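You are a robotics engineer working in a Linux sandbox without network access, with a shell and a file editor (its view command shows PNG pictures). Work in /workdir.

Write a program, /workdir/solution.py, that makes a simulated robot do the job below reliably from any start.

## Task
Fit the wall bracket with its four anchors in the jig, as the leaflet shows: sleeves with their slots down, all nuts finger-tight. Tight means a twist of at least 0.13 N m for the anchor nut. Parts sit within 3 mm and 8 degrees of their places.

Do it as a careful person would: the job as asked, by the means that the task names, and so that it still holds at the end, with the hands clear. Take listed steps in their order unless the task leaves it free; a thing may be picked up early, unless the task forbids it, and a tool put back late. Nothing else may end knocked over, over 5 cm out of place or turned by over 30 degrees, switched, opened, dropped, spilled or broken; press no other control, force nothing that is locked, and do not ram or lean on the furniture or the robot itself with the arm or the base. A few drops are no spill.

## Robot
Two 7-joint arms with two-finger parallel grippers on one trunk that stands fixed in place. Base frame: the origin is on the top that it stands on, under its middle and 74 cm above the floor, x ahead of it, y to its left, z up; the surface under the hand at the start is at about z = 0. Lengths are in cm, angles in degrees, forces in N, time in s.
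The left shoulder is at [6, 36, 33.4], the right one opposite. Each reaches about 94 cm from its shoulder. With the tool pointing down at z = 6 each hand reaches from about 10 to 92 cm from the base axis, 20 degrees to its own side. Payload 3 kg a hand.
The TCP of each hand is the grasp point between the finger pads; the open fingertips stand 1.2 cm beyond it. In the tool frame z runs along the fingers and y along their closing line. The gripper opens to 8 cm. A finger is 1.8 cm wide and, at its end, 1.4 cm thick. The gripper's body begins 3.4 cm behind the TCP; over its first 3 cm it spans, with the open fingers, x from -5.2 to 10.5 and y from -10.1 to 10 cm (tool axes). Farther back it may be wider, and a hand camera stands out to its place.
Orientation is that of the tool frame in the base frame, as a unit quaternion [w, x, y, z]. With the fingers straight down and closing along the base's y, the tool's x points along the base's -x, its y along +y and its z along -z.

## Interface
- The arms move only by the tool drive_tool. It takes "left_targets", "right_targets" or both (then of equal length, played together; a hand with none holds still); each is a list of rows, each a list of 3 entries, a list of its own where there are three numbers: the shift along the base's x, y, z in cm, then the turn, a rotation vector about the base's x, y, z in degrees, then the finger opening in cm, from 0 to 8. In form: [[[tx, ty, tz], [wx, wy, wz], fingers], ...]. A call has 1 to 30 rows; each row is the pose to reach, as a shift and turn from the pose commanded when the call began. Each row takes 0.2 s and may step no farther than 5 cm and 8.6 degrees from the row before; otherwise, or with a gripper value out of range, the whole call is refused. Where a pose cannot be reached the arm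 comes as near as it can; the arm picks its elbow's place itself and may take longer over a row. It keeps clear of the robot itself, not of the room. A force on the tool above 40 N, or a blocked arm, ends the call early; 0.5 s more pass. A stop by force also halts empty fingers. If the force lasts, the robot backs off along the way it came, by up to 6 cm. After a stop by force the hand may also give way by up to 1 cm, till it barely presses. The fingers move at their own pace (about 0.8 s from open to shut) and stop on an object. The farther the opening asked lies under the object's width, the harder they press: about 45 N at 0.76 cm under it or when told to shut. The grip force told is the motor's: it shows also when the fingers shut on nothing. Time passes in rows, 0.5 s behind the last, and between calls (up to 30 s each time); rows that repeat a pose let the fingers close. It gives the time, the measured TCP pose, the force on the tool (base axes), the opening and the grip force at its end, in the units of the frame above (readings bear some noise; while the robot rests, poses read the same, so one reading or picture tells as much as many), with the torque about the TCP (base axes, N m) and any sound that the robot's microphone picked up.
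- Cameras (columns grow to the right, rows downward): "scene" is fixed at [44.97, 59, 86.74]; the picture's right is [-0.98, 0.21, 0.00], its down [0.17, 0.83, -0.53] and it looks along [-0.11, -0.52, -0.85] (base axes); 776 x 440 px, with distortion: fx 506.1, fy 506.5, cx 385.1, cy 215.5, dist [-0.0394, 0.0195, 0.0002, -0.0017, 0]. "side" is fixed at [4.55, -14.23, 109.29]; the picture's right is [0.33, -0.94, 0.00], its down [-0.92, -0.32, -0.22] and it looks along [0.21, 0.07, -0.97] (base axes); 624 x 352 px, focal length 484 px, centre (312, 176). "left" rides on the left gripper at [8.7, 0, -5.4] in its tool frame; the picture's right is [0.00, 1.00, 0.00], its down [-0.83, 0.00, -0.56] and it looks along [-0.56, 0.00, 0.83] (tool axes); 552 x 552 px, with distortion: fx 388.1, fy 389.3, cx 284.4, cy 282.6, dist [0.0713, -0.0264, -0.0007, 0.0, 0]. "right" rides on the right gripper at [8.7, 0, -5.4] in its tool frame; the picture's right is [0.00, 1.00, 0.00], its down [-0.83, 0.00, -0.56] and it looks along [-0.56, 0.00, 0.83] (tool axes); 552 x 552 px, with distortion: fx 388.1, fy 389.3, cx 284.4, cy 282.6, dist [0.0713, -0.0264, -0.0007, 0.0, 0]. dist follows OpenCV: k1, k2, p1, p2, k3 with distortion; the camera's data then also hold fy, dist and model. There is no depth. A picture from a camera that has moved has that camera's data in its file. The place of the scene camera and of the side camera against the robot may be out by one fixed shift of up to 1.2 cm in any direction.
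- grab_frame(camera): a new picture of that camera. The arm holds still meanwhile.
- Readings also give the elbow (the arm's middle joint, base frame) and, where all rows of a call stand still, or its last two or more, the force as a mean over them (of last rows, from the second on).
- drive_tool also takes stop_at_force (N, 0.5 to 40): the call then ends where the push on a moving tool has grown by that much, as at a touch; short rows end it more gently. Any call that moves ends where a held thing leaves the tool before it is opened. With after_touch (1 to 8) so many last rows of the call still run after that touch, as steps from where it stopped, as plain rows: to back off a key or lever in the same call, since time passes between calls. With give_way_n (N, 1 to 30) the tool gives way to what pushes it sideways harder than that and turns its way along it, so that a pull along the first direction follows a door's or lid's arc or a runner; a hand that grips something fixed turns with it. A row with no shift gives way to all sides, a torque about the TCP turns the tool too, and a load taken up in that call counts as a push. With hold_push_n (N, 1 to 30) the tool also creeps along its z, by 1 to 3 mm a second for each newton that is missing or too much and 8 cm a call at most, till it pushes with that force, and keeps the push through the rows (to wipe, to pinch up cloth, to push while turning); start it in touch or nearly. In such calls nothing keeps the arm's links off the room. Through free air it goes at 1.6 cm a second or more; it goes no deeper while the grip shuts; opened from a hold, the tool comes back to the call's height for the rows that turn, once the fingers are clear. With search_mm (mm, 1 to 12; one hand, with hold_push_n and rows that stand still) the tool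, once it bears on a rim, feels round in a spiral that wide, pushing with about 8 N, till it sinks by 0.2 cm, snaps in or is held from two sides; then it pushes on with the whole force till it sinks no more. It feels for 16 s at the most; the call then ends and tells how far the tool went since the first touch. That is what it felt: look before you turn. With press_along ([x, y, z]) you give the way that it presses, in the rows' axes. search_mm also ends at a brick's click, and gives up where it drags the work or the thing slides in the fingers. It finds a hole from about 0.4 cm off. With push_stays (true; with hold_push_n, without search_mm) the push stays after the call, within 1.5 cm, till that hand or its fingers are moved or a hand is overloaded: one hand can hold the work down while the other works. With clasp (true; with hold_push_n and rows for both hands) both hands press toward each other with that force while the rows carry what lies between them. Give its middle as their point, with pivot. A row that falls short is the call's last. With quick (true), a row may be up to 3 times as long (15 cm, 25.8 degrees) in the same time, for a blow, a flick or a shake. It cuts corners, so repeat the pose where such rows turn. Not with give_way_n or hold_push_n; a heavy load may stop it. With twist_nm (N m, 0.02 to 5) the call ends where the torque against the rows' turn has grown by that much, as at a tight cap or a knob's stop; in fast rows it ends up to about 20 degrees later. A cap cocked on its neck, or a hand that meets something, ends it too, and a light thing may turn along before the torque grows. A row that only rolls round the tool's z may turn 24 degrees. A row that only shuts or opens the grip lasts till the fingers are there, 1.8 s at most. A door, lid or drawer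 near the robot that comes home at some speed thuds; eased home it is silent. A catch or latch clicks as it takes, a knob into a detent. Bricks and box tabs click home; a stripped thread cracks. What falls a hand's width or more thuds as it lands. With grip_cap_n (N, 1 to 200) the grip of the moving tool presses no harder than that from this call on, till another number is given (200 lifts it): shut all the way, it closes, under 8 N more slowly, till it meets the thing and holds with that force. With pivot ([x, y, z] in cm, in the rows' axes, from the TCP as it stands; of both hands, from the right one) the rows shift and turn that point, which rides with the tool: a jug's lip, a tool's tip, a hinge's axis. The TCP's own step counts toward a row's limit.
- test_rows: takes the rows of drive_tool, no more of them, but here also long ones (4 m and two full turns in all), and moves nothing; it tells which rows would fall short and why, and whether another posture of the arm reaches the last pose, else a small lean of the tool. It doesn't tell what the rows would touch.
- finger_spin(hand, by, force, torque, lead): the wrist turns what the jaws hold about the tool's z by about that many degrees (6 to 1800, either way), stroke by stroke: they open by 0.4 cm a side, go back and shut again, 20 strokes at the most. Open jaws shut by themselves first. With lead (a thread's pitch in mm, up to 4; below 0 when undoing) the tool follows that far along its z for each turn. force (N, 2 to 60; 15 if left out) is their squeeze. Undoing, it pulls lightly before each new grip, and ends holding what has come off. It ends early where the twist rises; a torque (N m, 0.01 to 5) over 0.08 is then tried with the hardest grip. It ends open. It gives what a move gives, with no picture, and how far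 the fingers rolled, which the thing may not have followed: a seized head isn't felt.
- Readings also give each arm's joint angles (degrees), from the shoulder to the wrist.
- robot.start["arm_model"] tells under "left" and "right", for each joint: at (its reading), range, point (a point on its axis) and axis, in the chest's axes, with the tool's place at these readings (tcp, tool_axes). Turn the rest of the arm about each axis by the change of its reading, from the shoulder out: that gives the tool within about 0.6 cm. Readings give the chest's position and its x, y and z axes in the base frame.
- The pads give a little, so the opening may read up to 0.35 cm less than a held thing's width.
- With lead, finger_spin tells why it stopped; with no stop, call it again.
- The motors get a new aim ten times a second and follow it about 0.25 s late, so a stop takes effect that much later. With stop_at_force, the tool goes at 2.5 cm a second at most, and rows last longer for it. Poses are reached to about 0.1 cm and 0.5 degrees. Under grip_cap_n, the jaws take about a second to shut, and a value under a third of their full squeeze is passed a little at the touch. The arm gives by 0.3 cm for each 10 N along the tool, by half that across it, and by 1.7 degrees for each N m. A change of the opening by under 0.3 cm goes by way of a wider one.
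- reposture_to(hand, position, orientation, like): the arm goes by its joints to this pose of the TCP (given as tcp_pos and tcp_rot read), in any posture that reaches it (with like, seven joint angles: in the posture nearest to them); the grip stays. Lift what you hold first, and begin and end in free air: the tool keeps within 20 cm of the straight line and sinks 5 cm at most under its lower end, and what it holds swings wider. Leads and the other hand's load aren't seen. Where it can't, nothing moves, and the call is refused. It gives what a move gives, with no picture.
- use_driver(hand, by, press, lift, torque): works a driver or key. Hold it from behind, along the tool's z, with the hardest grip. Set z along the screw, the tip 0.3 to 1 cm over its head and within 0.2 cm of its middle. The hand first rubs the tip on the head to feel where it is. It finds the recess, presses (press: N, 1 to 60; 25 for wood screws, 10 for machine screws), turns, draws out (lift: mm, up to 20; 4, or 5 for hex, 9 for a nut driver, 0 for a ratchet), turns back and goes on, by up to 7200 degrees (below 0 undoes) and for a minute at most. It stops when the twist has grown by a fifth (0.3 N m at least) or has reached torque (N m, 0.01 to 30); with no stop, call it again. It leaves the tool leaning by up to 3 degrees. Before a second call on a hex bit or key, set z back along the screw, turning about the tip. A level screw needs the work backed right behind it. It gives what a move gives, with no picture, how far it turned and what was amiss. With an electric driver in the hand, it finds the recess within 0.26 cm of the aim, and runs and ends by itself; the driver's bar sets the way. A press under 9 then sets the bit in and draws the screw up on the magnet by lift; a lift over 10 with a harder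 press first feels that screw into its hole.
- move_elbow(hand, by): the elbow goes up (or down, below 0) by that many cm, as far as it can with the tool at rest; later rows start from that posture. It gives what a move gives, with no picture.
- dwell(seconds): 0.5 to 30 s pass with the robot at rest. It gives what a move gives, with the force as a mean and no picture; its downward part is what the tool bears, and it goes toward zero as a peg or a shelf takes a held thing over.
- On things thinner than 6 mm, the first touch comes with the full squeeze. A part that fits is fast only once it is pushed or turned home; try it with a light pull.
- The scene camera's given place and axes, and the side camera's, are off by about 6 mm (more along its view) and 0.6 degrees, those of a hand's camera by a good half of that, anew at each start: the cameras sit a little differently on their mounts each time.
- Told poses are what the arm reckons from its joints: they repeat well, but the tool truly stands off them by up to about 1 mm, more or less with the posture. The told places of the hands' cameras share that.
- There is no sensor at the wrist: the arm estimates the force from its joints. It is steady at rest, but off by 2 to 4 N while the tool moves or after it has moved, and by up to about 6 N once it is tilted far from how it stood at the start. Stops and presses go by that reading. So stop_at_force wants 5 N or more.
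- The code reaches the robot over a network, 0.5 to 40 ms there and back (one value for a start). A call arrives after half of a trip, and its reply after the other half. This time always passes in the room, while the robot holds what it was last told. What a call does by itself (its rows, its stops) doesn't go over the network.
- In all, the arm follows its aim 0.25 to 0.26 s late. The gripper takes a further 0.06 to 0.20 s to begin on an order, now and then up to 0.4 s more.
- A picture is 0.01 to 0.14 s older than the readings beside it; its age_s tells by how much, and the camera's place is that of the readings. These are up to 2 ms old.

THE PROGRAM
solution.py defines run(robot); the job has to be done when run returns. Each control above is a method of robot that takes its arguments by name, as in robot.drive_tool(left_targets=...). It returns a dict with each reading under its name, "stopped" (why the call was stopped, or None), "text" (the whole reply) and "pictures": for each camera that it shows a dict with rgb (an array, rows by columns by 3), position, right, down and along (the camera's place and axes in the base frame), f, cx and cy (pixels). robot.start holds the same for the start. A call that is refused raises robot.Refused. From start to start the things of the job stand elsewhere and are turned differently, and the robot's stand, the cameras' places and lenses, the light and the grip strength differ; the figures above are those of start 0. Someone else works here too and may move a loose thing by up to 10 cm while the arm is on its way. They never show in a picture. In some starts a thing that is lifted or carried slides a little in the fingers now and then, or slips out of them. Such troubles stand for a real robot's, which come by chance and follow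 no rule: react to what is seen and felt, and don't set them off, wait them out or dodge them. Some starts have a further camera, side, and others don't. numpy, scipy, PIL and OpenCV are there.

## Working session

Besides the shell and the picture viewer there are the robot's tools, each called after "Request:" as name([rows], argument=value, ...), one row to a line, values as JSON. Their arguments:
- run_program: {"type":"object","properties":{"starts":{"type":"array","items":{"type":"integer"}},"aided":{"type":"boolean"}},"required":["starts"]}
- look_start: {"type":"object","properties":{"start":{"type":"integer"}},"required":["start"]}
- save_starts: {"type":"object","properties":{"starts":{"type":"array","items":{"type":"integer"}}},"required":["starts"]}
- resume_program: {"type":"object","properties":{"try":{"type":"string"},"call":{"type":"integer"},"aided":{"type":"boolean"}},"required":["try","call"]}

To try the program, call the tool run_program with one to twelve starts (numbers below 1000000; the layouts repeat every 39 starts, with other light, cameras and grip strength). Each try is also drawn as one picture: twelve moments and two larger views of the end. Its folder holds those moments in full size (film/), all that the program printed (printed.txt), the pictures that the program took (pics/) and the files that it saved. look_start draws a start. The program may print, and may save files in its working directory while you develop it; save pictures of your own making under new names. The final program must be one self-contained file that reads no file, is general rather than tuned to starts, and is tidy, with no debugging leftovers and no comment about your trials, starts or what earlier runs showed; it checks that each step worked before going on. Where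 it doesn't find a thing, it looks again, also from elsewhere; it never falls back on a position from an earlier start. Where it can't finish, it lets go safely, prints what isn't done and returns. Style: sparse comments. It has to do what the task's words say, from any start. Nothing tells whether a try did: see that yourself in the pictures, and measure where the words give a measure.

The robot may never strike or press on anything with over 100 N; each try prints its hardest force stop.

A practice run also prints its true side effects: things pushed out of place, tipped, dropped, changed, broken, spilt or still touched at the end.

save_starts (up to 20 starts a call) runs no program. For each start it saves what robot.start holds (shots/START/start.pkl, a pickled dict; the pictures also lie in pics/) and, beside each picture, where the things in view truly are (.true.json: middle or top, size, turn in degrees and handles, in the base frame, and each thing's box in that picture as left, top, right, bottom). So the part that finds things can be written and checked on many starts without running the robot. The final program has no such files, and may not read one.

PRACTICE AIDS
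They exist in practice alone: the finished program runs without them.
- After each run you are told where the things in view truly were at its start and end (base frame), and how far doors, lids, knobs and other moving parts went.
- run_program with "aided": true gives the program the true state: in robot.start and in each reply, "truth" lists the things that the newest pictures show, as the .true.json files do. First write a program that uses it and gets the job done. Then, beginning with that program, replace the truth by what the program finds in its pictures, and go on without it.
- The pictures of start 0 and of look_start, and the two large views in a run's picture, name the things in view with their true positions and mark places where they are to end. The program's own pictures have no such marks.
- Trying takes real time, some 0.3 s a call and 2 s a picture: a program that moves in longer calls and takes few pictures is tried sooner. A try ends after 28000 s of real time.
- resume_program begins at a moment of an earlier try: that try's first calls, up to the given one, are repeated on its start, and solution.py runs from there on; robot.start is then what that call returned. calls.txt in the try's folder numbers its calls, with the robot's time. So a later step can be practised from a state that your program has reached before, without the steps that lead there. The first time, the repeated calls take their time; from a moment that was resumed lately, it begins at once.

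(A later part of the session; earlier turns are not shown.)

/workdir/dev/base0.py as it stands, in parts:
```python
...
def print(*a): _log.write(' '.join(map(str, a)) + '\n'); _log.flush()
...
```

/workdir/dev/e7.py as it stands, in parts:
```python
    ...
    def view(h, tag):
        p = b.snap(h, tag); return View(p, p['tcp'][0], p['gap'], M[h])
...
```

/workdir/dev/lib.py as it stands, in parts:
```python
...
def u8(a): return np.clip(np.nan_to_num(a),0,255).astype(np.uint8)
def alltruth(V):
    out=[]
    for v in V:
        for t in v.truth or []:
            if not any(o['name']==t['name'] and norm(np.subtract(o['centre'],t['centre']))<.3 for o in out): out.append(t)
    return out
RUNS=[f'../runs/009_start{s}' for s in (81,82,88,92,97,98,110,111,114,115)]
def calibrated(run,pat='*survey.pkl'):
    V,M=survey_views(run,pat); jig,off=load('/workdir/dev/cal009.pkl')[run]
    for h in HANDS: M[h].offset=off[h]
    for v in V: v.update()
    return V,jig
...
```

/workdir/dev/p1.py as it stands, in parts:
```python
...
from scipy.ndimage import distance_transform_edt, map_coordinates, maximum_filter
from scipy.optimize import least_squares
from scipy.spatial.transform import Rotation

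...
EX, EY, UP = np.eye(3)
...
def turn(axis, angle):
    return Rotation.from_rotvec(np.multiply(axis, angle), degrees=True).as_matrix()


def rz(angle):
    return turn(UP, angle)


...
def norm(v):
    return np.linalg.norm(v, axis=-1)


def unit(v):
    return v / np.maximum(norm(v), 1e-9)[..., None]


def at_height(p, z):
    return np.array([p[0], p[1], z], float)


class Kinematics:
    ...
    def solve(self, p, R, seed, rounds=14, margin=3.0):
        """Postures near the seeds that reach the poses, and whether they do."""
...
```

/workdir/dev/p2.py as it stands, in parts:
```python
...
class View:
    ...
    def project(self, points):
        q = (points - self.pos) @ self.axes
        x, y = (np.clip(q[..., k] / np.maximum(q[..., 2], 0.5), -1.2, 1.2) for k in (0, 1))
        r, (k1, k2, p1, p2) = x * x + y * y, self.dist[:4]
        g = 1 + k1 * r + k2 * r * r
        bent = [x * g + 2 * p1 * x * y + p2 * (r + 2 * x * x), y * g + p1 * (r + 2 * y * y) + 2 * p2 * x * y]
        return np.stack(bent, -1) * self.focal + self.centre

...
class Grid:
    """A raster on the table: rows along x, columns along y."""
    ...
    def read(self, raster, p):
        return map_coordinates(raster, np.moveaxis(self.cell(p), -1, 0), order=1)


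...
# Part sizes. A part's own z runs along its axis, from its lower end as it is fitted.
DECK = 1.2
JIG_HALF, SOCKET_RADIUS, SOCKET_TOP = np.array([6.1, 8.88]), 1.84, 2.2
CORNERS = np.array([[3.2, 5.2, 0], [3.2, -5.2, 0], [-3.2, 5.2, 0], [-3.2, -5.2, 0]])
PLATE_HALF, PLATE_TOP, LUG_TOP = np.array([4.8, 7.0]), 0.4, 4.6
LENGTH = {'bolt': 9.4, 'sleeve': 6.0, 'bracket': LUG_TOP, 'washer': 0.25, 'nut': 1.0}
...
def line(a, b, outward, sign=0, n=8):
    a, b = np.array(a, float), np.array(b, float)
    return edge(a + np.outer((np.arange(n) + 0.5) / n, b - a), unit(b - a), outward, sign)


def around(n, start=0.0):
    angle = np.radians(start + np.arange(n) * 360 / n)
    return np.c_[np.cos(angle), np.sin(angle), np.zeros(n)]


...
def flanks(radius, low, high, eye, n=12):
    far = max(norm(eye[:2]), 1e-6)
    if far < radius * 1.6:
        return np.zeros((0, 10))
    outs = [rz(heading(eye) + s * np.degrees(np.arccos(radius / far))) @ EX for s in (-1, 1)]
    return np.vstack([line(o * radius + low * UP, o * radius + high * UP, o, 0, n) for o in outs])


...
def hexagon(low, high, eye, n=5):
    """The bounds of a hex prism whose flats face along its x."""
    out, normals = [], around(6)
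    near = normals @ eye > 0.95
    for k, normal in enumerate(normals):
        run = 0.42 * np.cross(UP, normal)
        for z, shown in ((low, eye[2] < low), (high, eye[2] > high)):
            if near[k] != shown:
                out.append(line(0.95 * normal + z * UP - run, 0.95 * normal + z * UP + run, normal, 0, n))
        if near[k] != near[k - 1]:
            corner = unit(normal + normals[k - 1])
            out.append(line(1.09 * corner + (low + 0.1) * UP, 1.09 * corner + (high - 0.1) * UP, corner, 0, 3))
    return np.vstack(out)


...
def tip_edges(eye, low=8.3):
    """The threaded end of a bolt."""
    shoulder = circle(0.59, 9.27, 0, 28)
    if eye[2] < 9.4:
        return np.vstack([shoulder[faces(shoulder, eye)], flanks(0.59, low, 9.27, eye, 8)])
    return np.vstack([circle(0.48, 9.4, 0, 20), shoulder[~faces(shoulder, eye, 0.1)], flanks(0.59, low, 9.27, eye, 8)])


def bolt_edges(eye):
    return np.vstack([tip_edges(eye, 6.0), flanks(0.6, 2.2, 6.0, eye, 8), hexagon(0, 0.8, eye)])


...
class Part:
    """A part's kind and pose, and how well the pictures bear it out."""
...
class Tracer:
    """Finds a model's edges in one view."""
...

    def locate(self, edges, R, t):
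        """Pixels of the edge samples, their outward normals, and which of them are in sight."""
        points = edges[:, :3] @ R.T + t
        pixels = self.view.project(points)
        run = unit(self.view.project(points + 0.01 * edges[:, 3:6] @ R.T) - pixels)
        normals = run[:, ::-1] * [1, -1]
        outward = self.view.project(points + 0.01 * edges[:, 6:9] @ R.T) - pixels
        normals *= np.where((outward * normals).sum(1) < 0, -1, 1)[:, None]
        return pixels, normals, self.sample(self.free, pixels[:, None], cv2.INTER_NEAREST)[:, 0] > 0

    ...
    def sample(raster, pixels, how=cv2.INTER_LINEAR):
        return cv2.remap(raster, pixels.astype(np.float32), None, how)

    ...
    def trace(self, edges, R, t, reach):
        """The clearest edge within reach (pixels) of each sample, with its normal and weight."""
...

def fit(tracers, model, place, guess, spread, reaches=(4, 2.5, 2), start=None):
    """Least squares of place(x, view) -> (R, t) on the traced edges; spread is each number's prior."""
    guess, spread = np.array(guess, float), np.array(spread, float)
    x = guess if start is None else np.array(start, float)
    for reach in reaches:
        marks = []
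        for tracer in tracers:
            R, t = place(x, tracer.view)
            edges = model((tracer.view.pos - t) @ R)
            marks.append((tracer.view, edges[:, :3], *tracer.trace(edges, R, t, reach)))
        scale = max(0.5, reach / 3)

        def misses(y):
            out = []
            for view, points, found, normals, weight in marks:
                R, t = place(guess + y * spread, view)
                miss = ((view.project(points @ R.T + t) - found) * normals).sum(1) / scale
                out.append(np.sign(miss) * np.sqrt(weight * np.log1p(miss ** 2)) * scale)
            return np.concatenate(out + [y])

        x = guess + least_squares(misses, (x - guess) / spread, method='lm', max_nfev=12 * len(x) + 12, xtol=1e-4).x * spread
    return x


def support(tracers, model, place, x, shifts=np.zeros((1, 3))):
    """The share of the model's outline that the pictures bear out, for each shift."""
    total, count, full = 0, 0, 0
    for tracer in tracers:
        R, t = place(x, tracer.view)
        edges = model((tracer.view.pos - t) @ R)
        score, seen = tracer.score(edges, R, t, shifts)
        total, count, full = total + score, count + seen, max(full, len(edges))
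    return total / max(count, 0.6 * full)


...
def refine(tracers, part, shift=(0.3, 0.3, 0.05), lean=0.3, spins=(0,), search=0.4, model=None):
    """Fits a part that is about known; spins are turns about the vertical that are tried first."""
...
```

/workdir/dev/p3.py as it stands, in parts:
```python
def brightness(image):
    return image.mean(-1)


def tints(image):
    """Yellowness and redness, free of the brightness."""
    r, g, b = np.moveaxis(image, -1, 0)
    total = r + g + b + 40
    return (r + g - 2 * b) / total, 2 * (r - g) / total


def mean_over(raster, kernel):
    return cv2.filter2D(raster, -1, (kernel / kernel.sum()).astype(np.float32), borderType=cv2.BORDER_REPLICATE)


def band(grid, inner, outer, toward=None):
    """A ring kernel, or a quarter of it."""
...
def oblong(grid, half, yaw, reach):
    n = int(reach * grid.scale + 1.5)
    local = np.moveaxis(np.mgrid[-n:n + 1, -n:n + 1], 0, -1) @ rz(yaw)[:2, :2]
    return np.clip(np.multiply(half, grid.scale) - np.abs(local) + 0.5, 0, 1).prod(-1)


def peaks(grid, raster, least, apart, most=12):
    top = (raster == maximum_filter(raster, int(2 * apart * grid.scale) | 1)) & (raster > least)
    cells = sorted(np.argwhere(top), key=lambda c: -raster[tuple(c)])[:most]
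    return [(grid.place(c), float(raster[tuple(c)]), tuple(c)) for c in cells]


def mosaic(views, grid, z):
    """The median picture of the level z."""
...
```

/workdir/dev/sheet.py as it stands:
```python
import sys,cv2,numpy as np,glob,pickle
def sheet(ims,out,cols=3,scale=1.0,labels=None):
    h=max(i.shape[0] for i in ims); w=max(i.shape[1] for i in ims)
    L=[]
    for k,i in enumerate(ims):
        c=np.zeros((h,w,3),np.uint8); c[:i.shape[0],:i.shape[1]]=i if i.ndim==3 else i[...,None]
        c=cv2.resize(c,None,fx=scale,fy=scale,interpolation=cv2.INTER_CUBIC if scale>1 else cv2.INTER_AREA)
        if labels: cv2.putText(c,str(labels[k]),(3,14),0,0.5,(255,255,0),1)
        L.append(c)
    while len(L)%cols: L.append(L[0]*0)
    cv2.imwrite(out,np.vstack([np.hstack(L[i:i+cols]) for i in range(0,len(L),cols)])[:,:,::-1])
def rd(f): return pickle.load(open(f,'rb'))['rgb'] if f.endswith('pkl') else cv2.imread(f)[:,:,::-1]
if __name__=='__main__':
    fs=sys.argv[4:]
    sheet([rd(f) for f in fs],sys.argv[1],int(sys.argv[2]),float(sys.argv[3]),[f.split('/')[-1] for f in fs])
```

View /tmp/a.png

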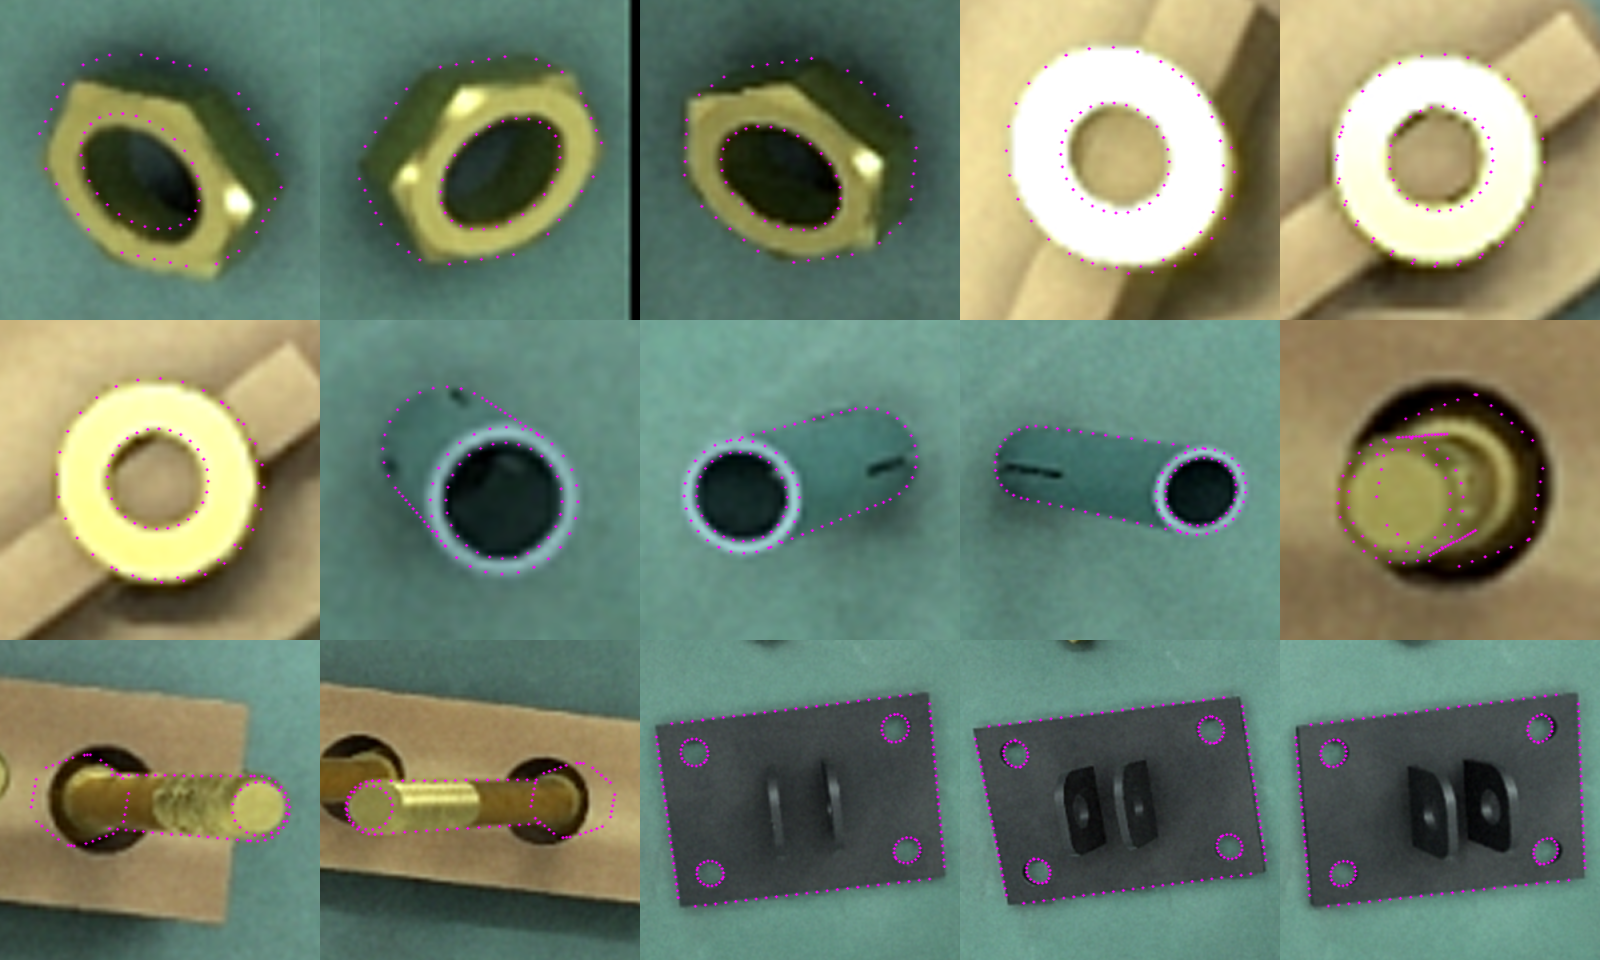

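```bash
cd /workdir/dev; python - <<'E'
s=open('p2.py').read()
s=s.replace('''            if near[k] != shown:
                out.append''','''            if near[k] or shown:
                out.append''')
s=s.replace('''    return np.vstack([tip_edges(eye, 6.0), flanks(0.6, 2.2, 6.0, eye, 8), hexagon(0, 0.8, eye)])''','''    head = hexagon(0, 0.8, eye)
    hidden = (head[:, 2] > 0.7) & (head[:, :2] @ unit(eye[:2]) < -0.55) & (eye[2] > norm(eye[:2]) / 2)
    return np.vstack([tip_edges(eye, 6.0), flanks(0.6, 2.2, 6.0, eye, 8), head[~hidden]])''')
open('p2.py','w').write(s)
s=open('p3.py').read()
s+='''

def brass(image):
    yellow, red = tints(image)
    return np.clip((yellow - np.maximum(red, 0) - 0.15) / 0.15, 0, 1)


def radial(grid, raster, radius, soft):
    """How evenly a raster rises outward across a circle, from -1 to 1."""
    slope = np.gradient(cv2.GaussianBlur(raster, (0, 0), 0.6))
    size, kernel = np.hypot(*slope) + soft, band(grid, radius - 0.09, radius + 0.09)
    out = unit(np.moveaxis(np.indices(kernel.shape) - len(kernel) // 2, 0, -1))
    return sum(cv2.filter2D(s / size, -1, (kernel * out[..., k] / kernel.sum()).astype(np.float32)) for k, s in enumerate(slope))


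def sweep(grid, yaws, response):
    """The best response over the yaws at each cell, and its yaw."""
    responses = np.array([response(yaw) for yaw in yaws])
    return responses.max(0), np.array(yaws)[responses.argmax(0)]


def block(grid, raster, half, yaw, margin=1.0):
    """How much an oblong stands out from its surroundings."""
    reach = norm(np.add(half, margin))
    inside = oblong(grid, half, yaw, reach)
    outside = oblong(grid, np.add(half, margin), yaw, reach) - inside
    return cv2.filter2D(raster, -1, (inside / inside.sum() - outside / outside.sum()).astype(np.float32))


def on_its_side(yaw):
    return rz(yaw) @ turn(EY, 90)


class Survey:
    """Finds the things on the table in a set of views."""

    def __init__(self, views, low, high):
        self.views, self.tracers = views, [Tracer(v) for v in views]
        self.grid, self.rough, self.levels = Grid(low, high, 6), Grid(low, high, 3), {}

    def level(self, z, rough=False):
        if z not in self.levels:
            self.levels[z] = mosaic(self.views, self.grid, z)
        return self.levels[z][::2, ::2] if rough else self.levels[z]

    def watching(self, p, most=4):
        """The nearest views that show a point."""
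        seen = [t for t in self.tracers if t.shows(p)]
        return sorted(seen, key=lambda t: norm(t.view.pos - p))[:most]

    def best(self, guesses, **how):
        """The guess that the views bear out best, fitted."""
        tracers = self.watching(guesses[0].middle)
        if not tracers:
            return guesses[0]
        return max((refine(tracers, g, spins=range(0, 60, 12) if g.kind == 'nut' and not g.lying else (0,), **how)
                    for g in guesses), key=lambda part: part.score)

    def standing_bolts(self):
        columns = np.min([mean_over(brass(self.level(z)), band(self.grid, 0, 0.45)) for z in (6.0, 7.2, 10.0)], 0)
        columns -= 0.5 * mean_over(brass(self.level(10.0)), band(self.grid, 0.8, 1.2))
        return [self.best([Part('bolt', at_height(p, DECK))]) for p, _, _ in peaks(self.grid, columns, 0.3, 1.5, 10)]

    def standing_sleeves(self):
        rings = []
        for floor in (0, DECK):
            image = self.level(floor + LENGTH['sleeve'])
            ring = radial(self.grid, np.log(brightness(image) + 20), 0.6, 0.03)
            ring -= mean_over(np.clip(tints(image)[0] * 5, 0, 1), band(self.grid, 0.6, 0.8))
            rings += [(score, at_height(p, floor)) for p, score, _ in peaks(self.grid, ring, 0.3, 1.5, 10)]
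        return [self.best([Part('sleeve', p)]) for _, p in rings]

    def rings(self):
        """Nuts and washers."""
        found = []
        for z, floors in ((0.7, (0,)), (2.1, (DECK, RAIL))):
            gold = brass(self.level(z))
            blob = mean_over(gold, band(self.grid, 0, 1.15)) - mean_over(gold, band(self.grid, 1.5, 2.0))
            for p, _, _ in peaks(self.grid, blob, 0.15, 1.3, 16):
                part = self.best([Part(kind, at_height(p, floor)) for kind in ('nut', 'washer') for floor in floors], search=0.5)
                found.append(part)
        return found

    def bracket(self):
        dark = np.clip((85 - brightness(self.level(0.7, True))) / 30, 0, 1)
        dark *= np.clip(1 + (tints(self.level(0.7, True))[1] + 0.06) / 0.08, 0, 1) * (brightness(self.level(0.7, True)) > 0)
        score, yaws = sweep(self.rough, range(0, 180, 5), lambda yaw: block(self.rough, dark, PLATE_HALF, yaw))
        found = []
        for p, _, cell in peaks(self.rough, score, 0.3, 5, 2):
            guesses = [Part('bracket', at_height(p, floor), rz(yaws[cell])) for floor in (0, DECK)]
            found += [max((refine(self.watching(g.pos), g, spins=range(-4, 5, 2), search=0.7) for g in guesses), key=lambda part: part.score)]
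        return found
'''
open('p3.py','w').write(s)
s=open('p2.py').read()
s=s.replace('''    def locate(self, edges, R, t):''','''    def shows(self, p):
        return self.sample(self.free, self.view.project(p + 1.2 * around(4))[None], cv2.INTER_NEAREST).all()

    def locate(self, edges, R, t):''').replace('DECK = 1.2\n','DECK, RAIL = 1.2, 2.0\n')
open('p2.py','w').write(s)
E
cat > t.py <<'E'
from lib import *
NAME={'anchor nut':'nut','anchor washer':'washer','slotted sleeve':'sleeve','anchor bolt':'bolt','wall bracket':'bracket'}
for run in RUNS[int(sys.argv[1])::2]:
    V,jig=calibrated(run); T=[t for t in alltruth(V) if t['name'] in NAME]
    S=Survey(V,[-4,jig[1]-61],[64,jig[1]+61]); print('==',run)
    for f in (S.standing_bolts,S.standing_sleeves,S.rings,S.bracket):
        t0=time.time(); P=f(); good=[];bad=[]
        for p in P:
            m=[t for t in T if NAME[t['name']]==p.kind and norm(p.middle-t['centre'])<.45]
            if m: good.append('%s%.2f'%(p.kind[0],p.score)); m[0]['hit']=1
            else: bad.append('%s%.2f%s'%(p.kind[0],p.score,np.round(p.middle,1)))
        print('  %.1fs'%(time.time()-t0),' '.join(good),'| BAD',' '.join(bad))
    print('  MISSED',[(t['name'],t['centre'],t['tilt']) for t in T if 'hit' not in t])
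E
(python t.py 0 > /tmp/o0 & python t.py 1 > /tmp/o1; wait); cat /tmp/o0 /tmp/o1
```

```text
== ../runs/009_start81
  2.6s b0.41 b0.47 b0.50 b0.56 | BAD b0.41[18.5 -5.3  5.9] b0.29[17.7  2.   5.9]
  2.9s s0.66 s0.63 s0.68 s0.62 | BAD s0.24[35.1 22.1  3. ] s0.23[29.1 22.2  3. ] s0.29[35.  12.8  3. ] s0.16[37.3 21.3  3. ] s0.24[35.  13.9  3. ] s0.32[29.1 12.9  3. ] s0.12[ 46.7 -13.7   4.2] s0.41[18.2 24.6  4.2] s0.18[36.1 14.5  4.2] s0.31[47.4 13.4  4.2] s0.34[47.4 26.   4.2] s0.28[58.8 37.1  4.2] s0.13[36.2 21.4  4.2] s0.22[36.6 23.8  4.2] s0.13[41.6 -8.4  4.2] s0.58[59.1 32.3  4.2]
  16.3s n0.81 n0.79 n0.73 w0.84 w0.88 w0.88 w0.84 | BAD n0.30[19.9 48.8  0.5] n0.73[42.6 17.1  0.4] n0.29[22.  34.5  0.5] n0.30[21.1 39.3  0.5] w0.47[16.6 -7.9  0.2] w0.47[15.3  7.8  0.2] w0.53[15.7  2.6  0.2] w0.54[63.8 34.9  0.1] n0.31[20.2 44.5  0.5] w0.55[16.2 -2.6  0.2] n0.17[19.3 51.8  0.5] n0.47[20.1 49.   2.5] n0.47[22.  34.1  2.5] n0.46[20.9 44.2  2.5] n0.45[21.2 39.1  1.7] w0.54[62.6 35.2  2.1] n0.57[31.   6.3  1.7] n0.57[31.   6.3  1.6] n0.55[31.   6.3  1.7] n0.55[31.   6.3  1.7] n0.56[31.   6.3  1.7] n0.56[31.   6.3  1.7] n0.55[31.   6.3  1.7]
  1.4s b0.60 | BAD 
  MISSED []
== ../runs/009_start88
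  2.2s b0.68 b0.61 b0.74 b0.72 | BAD b0.34[ 20.  -18.9   5.9]
  3.2s s0.65 s0.69 s0.67 | BAD s0.20[3.9 2.7 3. ] s0.31[35.  13.1  3. ] s0.27[34.9  3.8  3. ] s0.18[ 3.7 -3.6  3. ] s0.28[35.2  2.5  3. ] s0.45[33.2 10.9  3. ] s0.36[54.6  3.2  3. ] s0.30[59.6 24.2  3. ] s0.24[29.1  3.8  3. ] s0.20[4.6 2.9 4.2] s0.30[59.1 24.2  4.2] s0.16[36.5 10.9  4.2] s0.25[ 5.8 -1.5  4.2] s0.19[36.1  4.5  4.2] s0.28[40.4 32.2  4.2] s0.22[34.9 13.   4.2] s0.45[61.  -6.3  4.2]
  18.0s n0.76 n0.75 w0.76 w0.79 w0.75 w0.72 n0.71 | BAD n0.33[18.7 26.4  0.5] n0.34[15.6 22.2  0.5] w0.47[ 21.2 -12.4   0.1] n0.77[41.2 10.4  0.5] w0.41[ 19.9 -16.8   0.2] w0.48[ 18.6 -21.9   0.1] n0.36[12.5 17.6  0.5] w0.43[22.4 -7.4  0.1] n0.33[ 9.4 14.3  0.5] w0.50[64.4 22.   0.1] n0.52[31.5  4.7  0.6] n0.52[19.  26.1  2.5] n0.51[16.  22.2  2.5] n0.49[12.9 18.1  2.5] n0.52[10.1 13.5  2.5] w0.54[63.2 21.6  2.1] w0.57[ 54.  -19.8   1.3] w0.53[41.2 10.2  1.3] w0.53[41.3 10.2  1.3] w0.53[ 43.8 -24.1   1.3]
  0.9s b0.59 | BAD 
  MISSED [('slotted sleeve', [37.4, 41.6, 0.8], 90)]
== ../runs/009_start97
  2.2s b0.65 b0.65 b0.72 b0.68 | BAD b0.31[ 23.5 -33.6   5.9] b0.32[ 24.6 -37.7   5.9]
  3.9s s0.65 s0.64 s0.73 s0.67 | BAD s0.27[35.2 -6.7  3. ] s0.23[ 29.2 -16.2   3. ] s0.24[ 35.1 -16.1   3. ] s0.43[32.2 -6.7  3. ] s0.17[ 36.4 -15.9   3. ] s0.52[ 60.4 -14.3   3. ] s0.23[ 54.8 -16.2   3. ] s0.32[57.8 15.6  4.2] s0.41[17.1 -3.3  4.2] s0.45[20.6 -3.9  4.2] s0.07[ 47.1 -46.9   4.2] s0.44[63.1 -8.9  4.2] s0.16[ 51.8 -21.4   4.2] s0.18[36.1 -8.6  4.2] s0.47[ 59.7 -14.2   4.2] s0.44[ 58.5 -11.7   4.2]
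  14.3s n0.81 n0.78 w0.74 w0.60 w0.74 w0.70 n0.68 | BAD n0.30[19.5 21.3  0.5] w0.38[ 23.6 -42.1   0.2] n0.38[ 23.1 -37.3   0.5] n0.32[16.8 16.2  0.5] w0.40[ 24.  -47.3   0.2] w0.36[ 22.9 -32.5   0.1] n0.80[ 15.7 -24.9   0.4] n0.36[10.9  8.2  0.5] n0.52[ 32.9 -14.9   0.6] n0.30[13.9 11.7  0.5] n0.48[19.8 20.9  2.5] n0.48[17.2 16.7  2.5] n0.51[11.7  7.9  2.5] n0.46[14.1 12.4  2.5] w0.60[ 17.8 -13.1   1.3] n0.56[ 16.  -25.    1.7]
  1.5s b0.52 | BAD 
  MISSED []
== ../runs/009_start110
  2.3s b0.49 b0.40 b0.45 b0.37 | BAD 
  2.7s s0.58 s0.61 s0.66 | BAD s0.19[4.  2.8 3. ] s0.46[32.9  7.3  3. ] s0.22[29.2  3.9  3. ] s0.25[35.1  3.9  3. ] s0.19[ 4.1 -2.7  3. ] s0.17[36.5  4.2  3. ] s0.24[35.1 12.   3. ] s0.22[29.3 12.1  3. ] s0.20[ 4.9 -2.9  4.2] s0.20[4.9 3.  4.2] s0.44[23.  48.9  4.2] s0.15[36.2  4.5  4.2] s0.18[36.1 11.4  4.2] s0.19[36.6 13.9  4.2] s0.25[57.3 23.9  4.2] s0.06[ 35.6 -14.9   4.2] s0.21[35.9  2.3  4.2]
  21.9s n0.78 n0.80 n0.81 n0.81 w0.71 w0.59 w0.75 w0.73 | BAD n0.33[21.2 41.5  0.5] n0.32[22.6 37.1  0.5] w0.43[61.4 21.7  0.1] w0.38[ 31.6 -23.8   0.2] n0.36[23.9 32.   0.5] n0.36[25.3 27.4  0.5] n0.59[ 23.7 -15.1   0.6] n0.36[27.6 -9.4  0.5] w0.40[ 29.5 -18.8   0.2] w0.40[ 28.3 -13.7   0.2] n0.48[25.3 27.2  1.7] n0.43[23.  36.8  2.5] n0.49[21.3 41.5  1.7] n0.48[23.9 32.   1.7] w0.45[60.4 21.7  2.1] n0.72[ 23.8 -15.    1.6] w0.53[  2.6 -10.6   1.3] w0.52[  2.6 -10.7   1.3] w0.57[20.4  7.7  1.3] w0.54[ 35.2 -31.6   1.3] w0.54[ 35.2 -31.6   1.3] w0.54[ 35.2 -31.6   1.3]
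  1.2s b0.56 | BAD 
  MISSED [('slotted sleeve', [44.7, 40.7, 0.8], 90)]
== ../runs/009_start114
  2.1s b0.61 b0.58 b0.62 b0.67 | BAD b0.50[60.4  3.9  5.9]
  3.5s s0.68 s0.64 s0.67 | BAD s0.30[ 35.1 -17.5   3. ] s0.24[35.  -7.9  3. ] s0.23[ 34.8 -16.2   3. ] s0.25[34.9 -6.9  3. ] s0.23[ 29.2 -16.1   3. ] s0.32[29.1 -6.8  3. ] s0.22[29.1 -7.8  3. ] s0.09[ 43.5 -38.8   3. ] s0.38[22.1  0.1  4.2] s0.11[36.6 -8.4  4.2] s0.17[ 45.9 -17.2   4.2] s0.14[ 36.5 -15.1   4.2] s0.25[ 29.5 -18.9   4.2] s0.15[31.9 -3.8  4.2] s0.11[ 47.1 -29.7   4.2] s0.18[ 6.  -2.1  4.2] s0.22[27.8 -6.3  4.2]
  19.2s n0.77 w0.67 w0.65 w0.69 w0.58 n0.62 | BAD n0.35[15.4 16.8  0.5] n0.49[29.9 -1.6  0.5] w0.37[ 26.5 -41.3   0.2] n0.35[12.2 21.   0.5] w0.35[ 23.4 -32.1   0.2] w0.37[ 28.  -46.3   0.2] w0.36[ 25.  -36.3   0.1] n0.32[18.3 12.5  0.5] n0.33[21.3  9.   0.5] n0.76[ 14.4 -17.6   0.5] n0.57[ 30.6 -11.7   0.5] n0.31[52.9  6.5  0.5] n0.31[52.9  6.5  0.5] n0.31[52.9  6.5  0.5] n0.32[52.9  6.5  0.5] n0.49[12.7 21.6  2.5] n0.52[15.9 17.3  2.5] n0.52[18.8 13.2  2.5] n0.52[21.3  9.   2.5] w0.51[30.  -1.8  1.3] n0.31[52.8  6.4  1.7] n0.31[52.8  6.4  1.7] n0.30[52.8  6.4  1.7] n0.31[52.8  6.4  1.7] n0.31[52.8  6.4  1.7] n0.30[52.8  6.4  1.7]
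  1.4s b0.54 | BAD 
  MISSED [('slotted sleeve', [35.8, 8.6, 0.8], 90), ('anchor nut', [29.8, -1.7, 1.0], 90)]
== ../runs/009_start82
  2.4s b0.51 b0.57 b0.53 b0.59 | BAD 
  4.1s s0.71 s0.63 s0.66 | BAD s0.25[35.1 22.1  3. ] s0.29[35.2 12.6  3. ] s0.27[35.2 23.5  3. ] s0.23[29.2 22.1  3. ] s0.43[56.2  2.7  3. ] s0.22[29.2 13.9  3. ] s0.23[35.  13.8  3. ] s0.34[40.6 34.9  4.2] s0.16[36.7 21.   4.2] s0.16[36.7 14.9  4.2] s0.32[15.9 45.4  4.2] s0.22[36.7 24.   4.2] s0.23[27.8 23.4  4.2] s0.27[58.4 33.3  4.2] s0.06[29.3 31.3  4.2] s0.40[55.6  2.7  4.2] s0.31[61.3 39.8  4.2]
  23.2s n0.79 n0.78 n0.76 w0.79 w0.76 w0.76 w0.82 | BAD w0.43[22.4 -2.4  0.2] n0.78[40.5  7.4  0.5] n0.28[22.9 32.7  0.5] n0.30[24.8 47.1  0.5] n0.28[23.5 37.5  0.5] w0.45[19.3  1.8  0.1] n0.41[25.3 -6.1  0.5] w0.48[16.2  6.   0.2] n0.29[24.2 42.3  0.5] n0.49[23.  32.7  2.5] n0.50[24.8 47.3  2.5] n0.47[24.  37.4  2.5] n0.48[24.6 42.4  2.5] n0.57[ 19.6 -20.6   1.7] n0.55[40.5  7.4  1.6] n0.54[40.5  7.4  1.6] w0.54[40.8 29.1  1.3] w0.54[40.8 29.1  1.3] w0.54[40.8 29.1  1.3] w0.54[40.7 29.2  1.3] w0.54[40.8 29.1  1.3]
  1.2s b0.61 | BAD 
  MISSED [('slotted sleeve', [35.6, 31.3, 0.8], 90)]
== ../runs/009_start92
  3.1s b0.57 b0.56 b0.57 b0.57 | BAD b0.31[21.4 -5.6  5.9]
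  3.9s s0.61 s0.68 s0.75 s0.66 | BAD s0.25[35.1 22.1  3. ] s0.29[35.  12.8  3. ] s0.29[35.1 23.5  3. ] s0.23[29.1 22.2  3. ] s0.22[29.2 13.9  3. ] s0.34[29.1 12.9  3. ] s0.35[21.6 28.8  4.2] s0.40[39.2 18.   4.2] s0.15[36.1 21.5  4.2] s0.12[27.7 21.7  4.2] s0.26[27.7 23.7  4.2] s0.14[36.7 15.   4.2] s0.41[17.9 55.4  4.2] s0.33[17.3 46.4  4.2] s0.08[47.1  0.   4.2] s0.27[56.6 33.5  4.2]
  16.0s n0.51 n0.81 n0.83 w0.76 w0.76 w0.72 w0.79 | BAD w0.48[20.5 -2.1  0.1] n0.79[ 34.6 -19.4   0.5] w0.45[ 22.4 -11.7   0.2] n0.34[27.3 37.8  0.5] n0.43[21.3 -6.9  0.5] n0.33[25.9 47.8  0.5] w0.45[ 23.4 -16.8   0.2] n0.33[25.1 52.5  0.5] n0.33[26.5 42.9  0.5] n0.51[25.8 47.9  2.5] n0.52[27.2 37.7  2.5] n0.51[25.1 52.5  2.5] n0.52[26.4 42.8  2.5] w0.50[24.8 25.7  1.4] n0.58[21.1 16.7  1.6] w0.58[21.3 16.8  1.3] n0.58[21.1 16.7  1.6] w0.60[15.5 16.   1.3]
  0.9s b0.58 | BAD 
  MISSED []
== ../runs/009_start98
  2.1s b0.63 b0.51 b0.56 b0.44 | BAD b0.29[ 21.9 -18.9   5.9]
  3.4s s0.67 s0.68 s0.65 | BAD s0.27[35.3 13.3  3. ] s0.28[35.4  2.6  3. ] s0.23[29.3  3.7  3. ] s0.33[29.2 13.   3. ] s0.19[4.1 2.6 3. ] s0.26[35. 12.  3.] s0.25[29.2 12.   3. ] s0.43[22.5  3.6  4.2] s0.26[27.8 13.4  4.2] s0.19[5.  2.9 4.2] s0.21[35.9 13.3  4.2] s0.31[40.8 39.6  4.2] s0.17[36.2 11.4  4.2] s0.34[56.4 26.5  4.2] s0.12[ 52.5 -21.    4.2] s0.15[36.6  4.5  4.2] s0.19[ 5.9 -1.5  4.2]
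  15.3s n0.73 n0.73 n0.78 w0.76 w0.69 w0.74 w0.70 | BAD n0.36[16.5 24.8  0.5] w0.45[ 21.  -12.7   0.2] n0.28[23.3 37.5  0.5] w0.43[ 22.5 -22.2   0.2] n0.73[37.8 -9.4  0.4] w0.42[ 23.2 -27.4   0.2] n0.35[19.  28.7  0.5] w0.42[ 21.7 -17.    0.1] n0.31[21.3 33.3  0.5] n0.17[20.4 36.5  0.5] n0.48[23.7 37.7  2.5] n0.54[17.  24.4  2.5] n0.51[19.2 29.   2.5] n0.46[21.1 33.3  2.5] w0.58[52.  -8.9  1.3] n0.62[20.9 10.3  1.7] n0.18[15.6 22.2  2.5] n0.18[15.1 28.5  2.5]
  0.9s b0.61 | BAD 
  MISSED [('slotted sleeve', [41.6, 22.2, 0.8], 90)]
== ../runs/009_start111
  2.0s b0.67 b0.76 b0.71 b0.68 | BAD 
  2.8s s0.64 s0.63 s0.65 | BAD s0.22[ 29.3 -16.1   3. ] s0.33[29.1 -6.9  3. ] s0.40[33.1 -8.4  3. ] s0.28[34.7 -8.2  3. ] s0.25[ 34.9 -16.2   3. ] s0.29[ 35.2 -17.5   3. ] s0.29[35.  -6.8  3. ] s0.20[36.6 -8.2  3. ] s0.31[47.4  2.9  4.2] s0.21[ 36.6 -17.8   4.2] s0.24[27.8 -6.6  4.2] s0.23[34.4 -6.2  4.2] s0.17[36.1 -8.7  4.2] s0.16[ 36.6 -15.5   4.2] s0.21[36.5 -6.6  4.2] s0.27[58.6  6.2  4.2] s0.56[59.6  1.3  4.2]
  23.8s n0.77 n0.77 n0.81 w0.61 w0.74 w0.65 w0.75 | BAD n0.32[16.9 14.3  0.5] n0.35[13.   1.   0.5] n0.37[14.3  5.8  0.5] n0.76[ 36.6 -43.6   0.5] n0.29[15.7 10.4  0.5] n0.39[ 29.  -39.6   0.5] w0.40[ 28.8 -29.8   0.1] w0.36[ 29.5 -44.8   0.2] n0.38[ 28.8 -34.6   0.5] n0.20[16.  17.5  0.5] w0.51[64.3  4.   0.1] n0.51[17.4 15.1  2.5] n0.53[14.8  5.7  2.5] n0.46[16.1 10.5  2.5] n0.54[13.4  0.8  2.5] w0.54[63.2  4.   2.1] w0.58[18.7 -8.8  1.3] n0.54[ 36.7 -43.6   1.6] w0.55[ 39.9 -52.4   1.3] w0.55[ 39.9 -52.4   1.3] w0.55[ 39.9 -52.4   1.3] w0.55[ 39.9 -52.4   1.3] n0.53[ 22.3 -15.4   1.6]
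  1.0s b0.54 | BAD 
  MISSED [('slotted sleeve', [38.8, 14.3, 0.8], 90)]
== ../runs/009_start115
  2.0s b0.53 b0.49 b0.62 b0.64 | BAD 
  3.9s s0.69 s0.69 s0.58 | BAD s0.23[34.9 -6.2  3. ] s0.32[35.1 -7.5  3. ] s0.23[29.1 -6.1  3. ] s0.27[34.9  2.1  3. ] s0.18[36.4 -5.9  3. ] s0.27[35.5  3.2  3. ] s0.45[ 61.2 -15.2   3. ] s0.30[47.8 -5.   4.2] s0.17[36.1  1.5  4.2] s0.14[36.6 -5.1  4.2] s0.27[58.9 15.4  4.2] s0.24[27.7 -7.5  4.2] s0.34[ 27.2 -12.7   4.2] s0.44[ 60.5 -15.3   4.2] s0.17[ 5.9 -1.7  4.2] s0.12[ 51.  -30.1   4.2] s0.21[5.9 1.1 4.2]
  18.6s n0.78 n0.83 w0.70 w0.74 w0.75 w0.76 n0.70 | BAD n0.35[16.7 18.   0.5] n0.41[ 29.  -30.    0.5] n0.31[22.  26.3  0.5] w0.39[ 29.3 -35.    0.1] n0.76[ 40.3 -35.2   0.5] n0.28[24.4 30.3  0.5] n0.43[ 29.  -19.9   0.5] n0.41[ 29.1 -25.    0.5] w0.53[64.4 13.   0.1] n0.27[19.4 22.5  0.5] n0.17[15.3 15.2  0.5] n0.55[30.1  0.4  0.5] n0.50[17.2 17.6  2.5] n0.52[24.8 30.6  2.5] n0.50[22.3 26.4  2.5] n0.49[19.7 21.8  2.5] w0.55[63.3 13.   2.1] w0.59[ 18.2 -16.4   1.3] n0.21[15.1 14.5  2.5]
  1.0s b0.61 | BAD 
  MISSED [('slotted sleeve', [39.3, 38.8, 0.8], 90)]
```

```bash
cd /workdir/dev; python - <<'E'
s=open('p1.py').read()
s=s.replace("    return Rotation.from_rotvec(np.multiply(axis, angle), degrees=True).as_matrix()","    return cv2.Rodrigues(np.radians(np.multiply(axis, angle, dtype=float)))[0]").replace("from scipy.optimize import least_squares\n","")
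open('p1.py','w').write(s)
s=open('p2.py').read()
a=s.index('def fit('); b=s.index('def support')
s=s[:a]+'''def fit(tracers, model, place, guess, spread, reaches=(4, 2.5, 2), start=None):
    """Robust least squares of place(x, view) -> (R, t) on the traced edges; spread is each number's prior."""
    guess, spread = np.array(guess, float), np.array(spread, float)
    x = guess if start is None else np.array(start, float)
    for reach in reaches:
        marks = []
        for tracer in tracers:
            R, t = place(x, tracer.view)
            edges = model((tracer.view.pos - t) @ R)
            marks.append((tracer.view, edges[:, :3], *tracer.trace(edges, R, t, reach)))

        def misses(y):
            poses = ((view, *place(y, view), points, found, normals) for view, points, found, normals, _ in marks)
            return np.concatenate([((view.project(points @ R.T + t) - found) * normals).sum(1)
                                   for view, R, t, points, found, normals in poses])

        miss, trust = misses(x), np.concatenate([mark[-1] for mark in marks])
        J = np.stack([(misses(x + 0.01 * step) - miss) / 0.01 for step in np.diag(spread)], 1)
        off, step = (x - guess) / spread, np.zeros(len(x))
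        for _ in range(8):
            weighted = J.T * (trust / (1 + ((miss + J @ step) / max(0.5, reach / 3)) ** 2))
            step = -np.linalg.solve(weighted @ J + np.eye(len(x)), weighted @ miss + off)
        x = x + step * spread
    return x


'''+s[b:]
open('p2.py','w').write(s)
E
cat > t.py <<'E'
from lib import *
ims=[]
for run in (RUNS[1],RUNS[5],RUNS[7]):
    V,jig=calibrated(run,'*[ly].pkl'); V=[v for v in V if 'survey' in v.file]
    S=Survey(V,[-4,jig[1]-61],[64,jig[1]+61])
    wood=(tints(S.level(1.2))[1]>0.04).astype(np.uint8); wood=cv2.morphologyEx(wood,cv2.MORPH_CLOSE,np.ones((9,9)))
    for c in cv2.findContours(wood,cv2.RETR_EXTERNAL,cv2.CHAIN_APPROX_SIMPLE)[0]:
        if cv2.contourArea(c)<2000: continue
        (cy,cx),(h,w),a=cv2.minAreaRect(c); p=S.grid.place([cx,cy]); yaw=-a
        if w>h: w,h,yaw=h,w,yaw+90
        tr=S.watching(at_height(p,1),6); best=None
        for top in (1.2,3.2):
            half=np.array([w,h])/12-(.3 if top>2 else 0)
            def model(eye): return np.vstack([line(n*UP[2]*half[k]+UP*top-r,n*half[k]+UP*top+r,n,0,30) for k,s in itertools.product((0,1),(-1,1)) for n,r in [(s*np.eye(3)[k],.9*half[1-k]*np.eye(3)[1-k])]])
            def place(x,v=None): return rz(x[3])@np.diag([x[4],x[5],1]),np.array(x[:3])
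            x=fit(tr,model,place,[*p,0,yaw,1,1],[1,1,.3,3,.1,.1],(8,6,4,3,2)); sc=support(tr,model,place,x)[0]
            if best is None or sc>best[0]: best=(sc,x,half*x[4:],top+x[2])
        print(run[-3:],best); x=best[1]
        for v in [t.view for t in tr[:1]+tr[-1:]]:
            u=np.dstack(np.meshgrid(np.arange(-130,130)/10,np.arange(-65,65)/10)); P=np.dstack([u[...,1],u[...,0],0*u[...,0]+best[3]])@rz(x[3]).T+at_height(x,0)
            im=cv2.resize(cv2.remap(u8(v.image()*1.2),v.project(P).astype(np.float32),None,cv2.INTER_CUBIC),None,fx=2,fy=2)
            e=(v.pos-at_height(x,best[3]))@rz(x[3]); cv2.putText(im,str(np.round(e,1)),(3,14),0,.5,(255,255,0)); ims.append(im)
sheet(ims[:12],'/tmp/a.png',3,1)
E
python t.py
```

```text
t82 (np.float64(0.8501410741609848), array([35.54, 43.51, -2.14,  0.01,  1.17,  1.03]), array([ 2.48, 10.47]), np.float64(1.0624563269920801))
t82 (np.float64(0.7480488378171156), array([24.06, 40.02, -0.11, -6.85,  1.  ,  1.01]), array([ 2.5 , 10.51]), np.float64(3.0861955634324136))
t82 (np.float64(0.781110620874843), array([18.93, -1.67,  0.08, 36.07,  0.97,  0.99]), array([ 4.94, 10.43]), np.float64(1.283715730050802))
t98 (np.float64(0.8273660379007183), array([34.59, 31.46, -0.27,  6.17,  0.96,  1.  ]), array([ 2.49, 10.48]), np.float64(0.933646176419215))
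t98 (np.float64(0.7903411249688687), array([ 19.62, -20.23,  -0.14,   8.21,   0.98,   1.01]), array([ 4.97, 10.46]), np.float64(1.0604175519831232))
t98 (np.float64(0.6980112245222854), array([ 20.15,  31.18,  -0.25, -26.96,   0.94,   1.01]), array([ 2.51, 10.54]), np.float64(2.9495334669722237))
111 (np.float64(0.8280632394146455), array([32.9 , 14.41, -2.18, -4.54,  1.11,  1.04]), array([ 2.49, 10.47]), np.float64(1.0216469754472324))
111 (np.float64(0.7505895717987936), array([ 26.35, -37.28,  -0.06,   2.32,   0.99,   1.  ]), array([ 4.96, 10.47]), np.float64(1.1427414711989885))
111 (np.float64(0.7449945347878009), array([ 15.35,   7.85,  -0.07, -14.61,   0.94,   1.01]), array([ 2.49, 10.47]), np.float64(3.1277878277518223))
```

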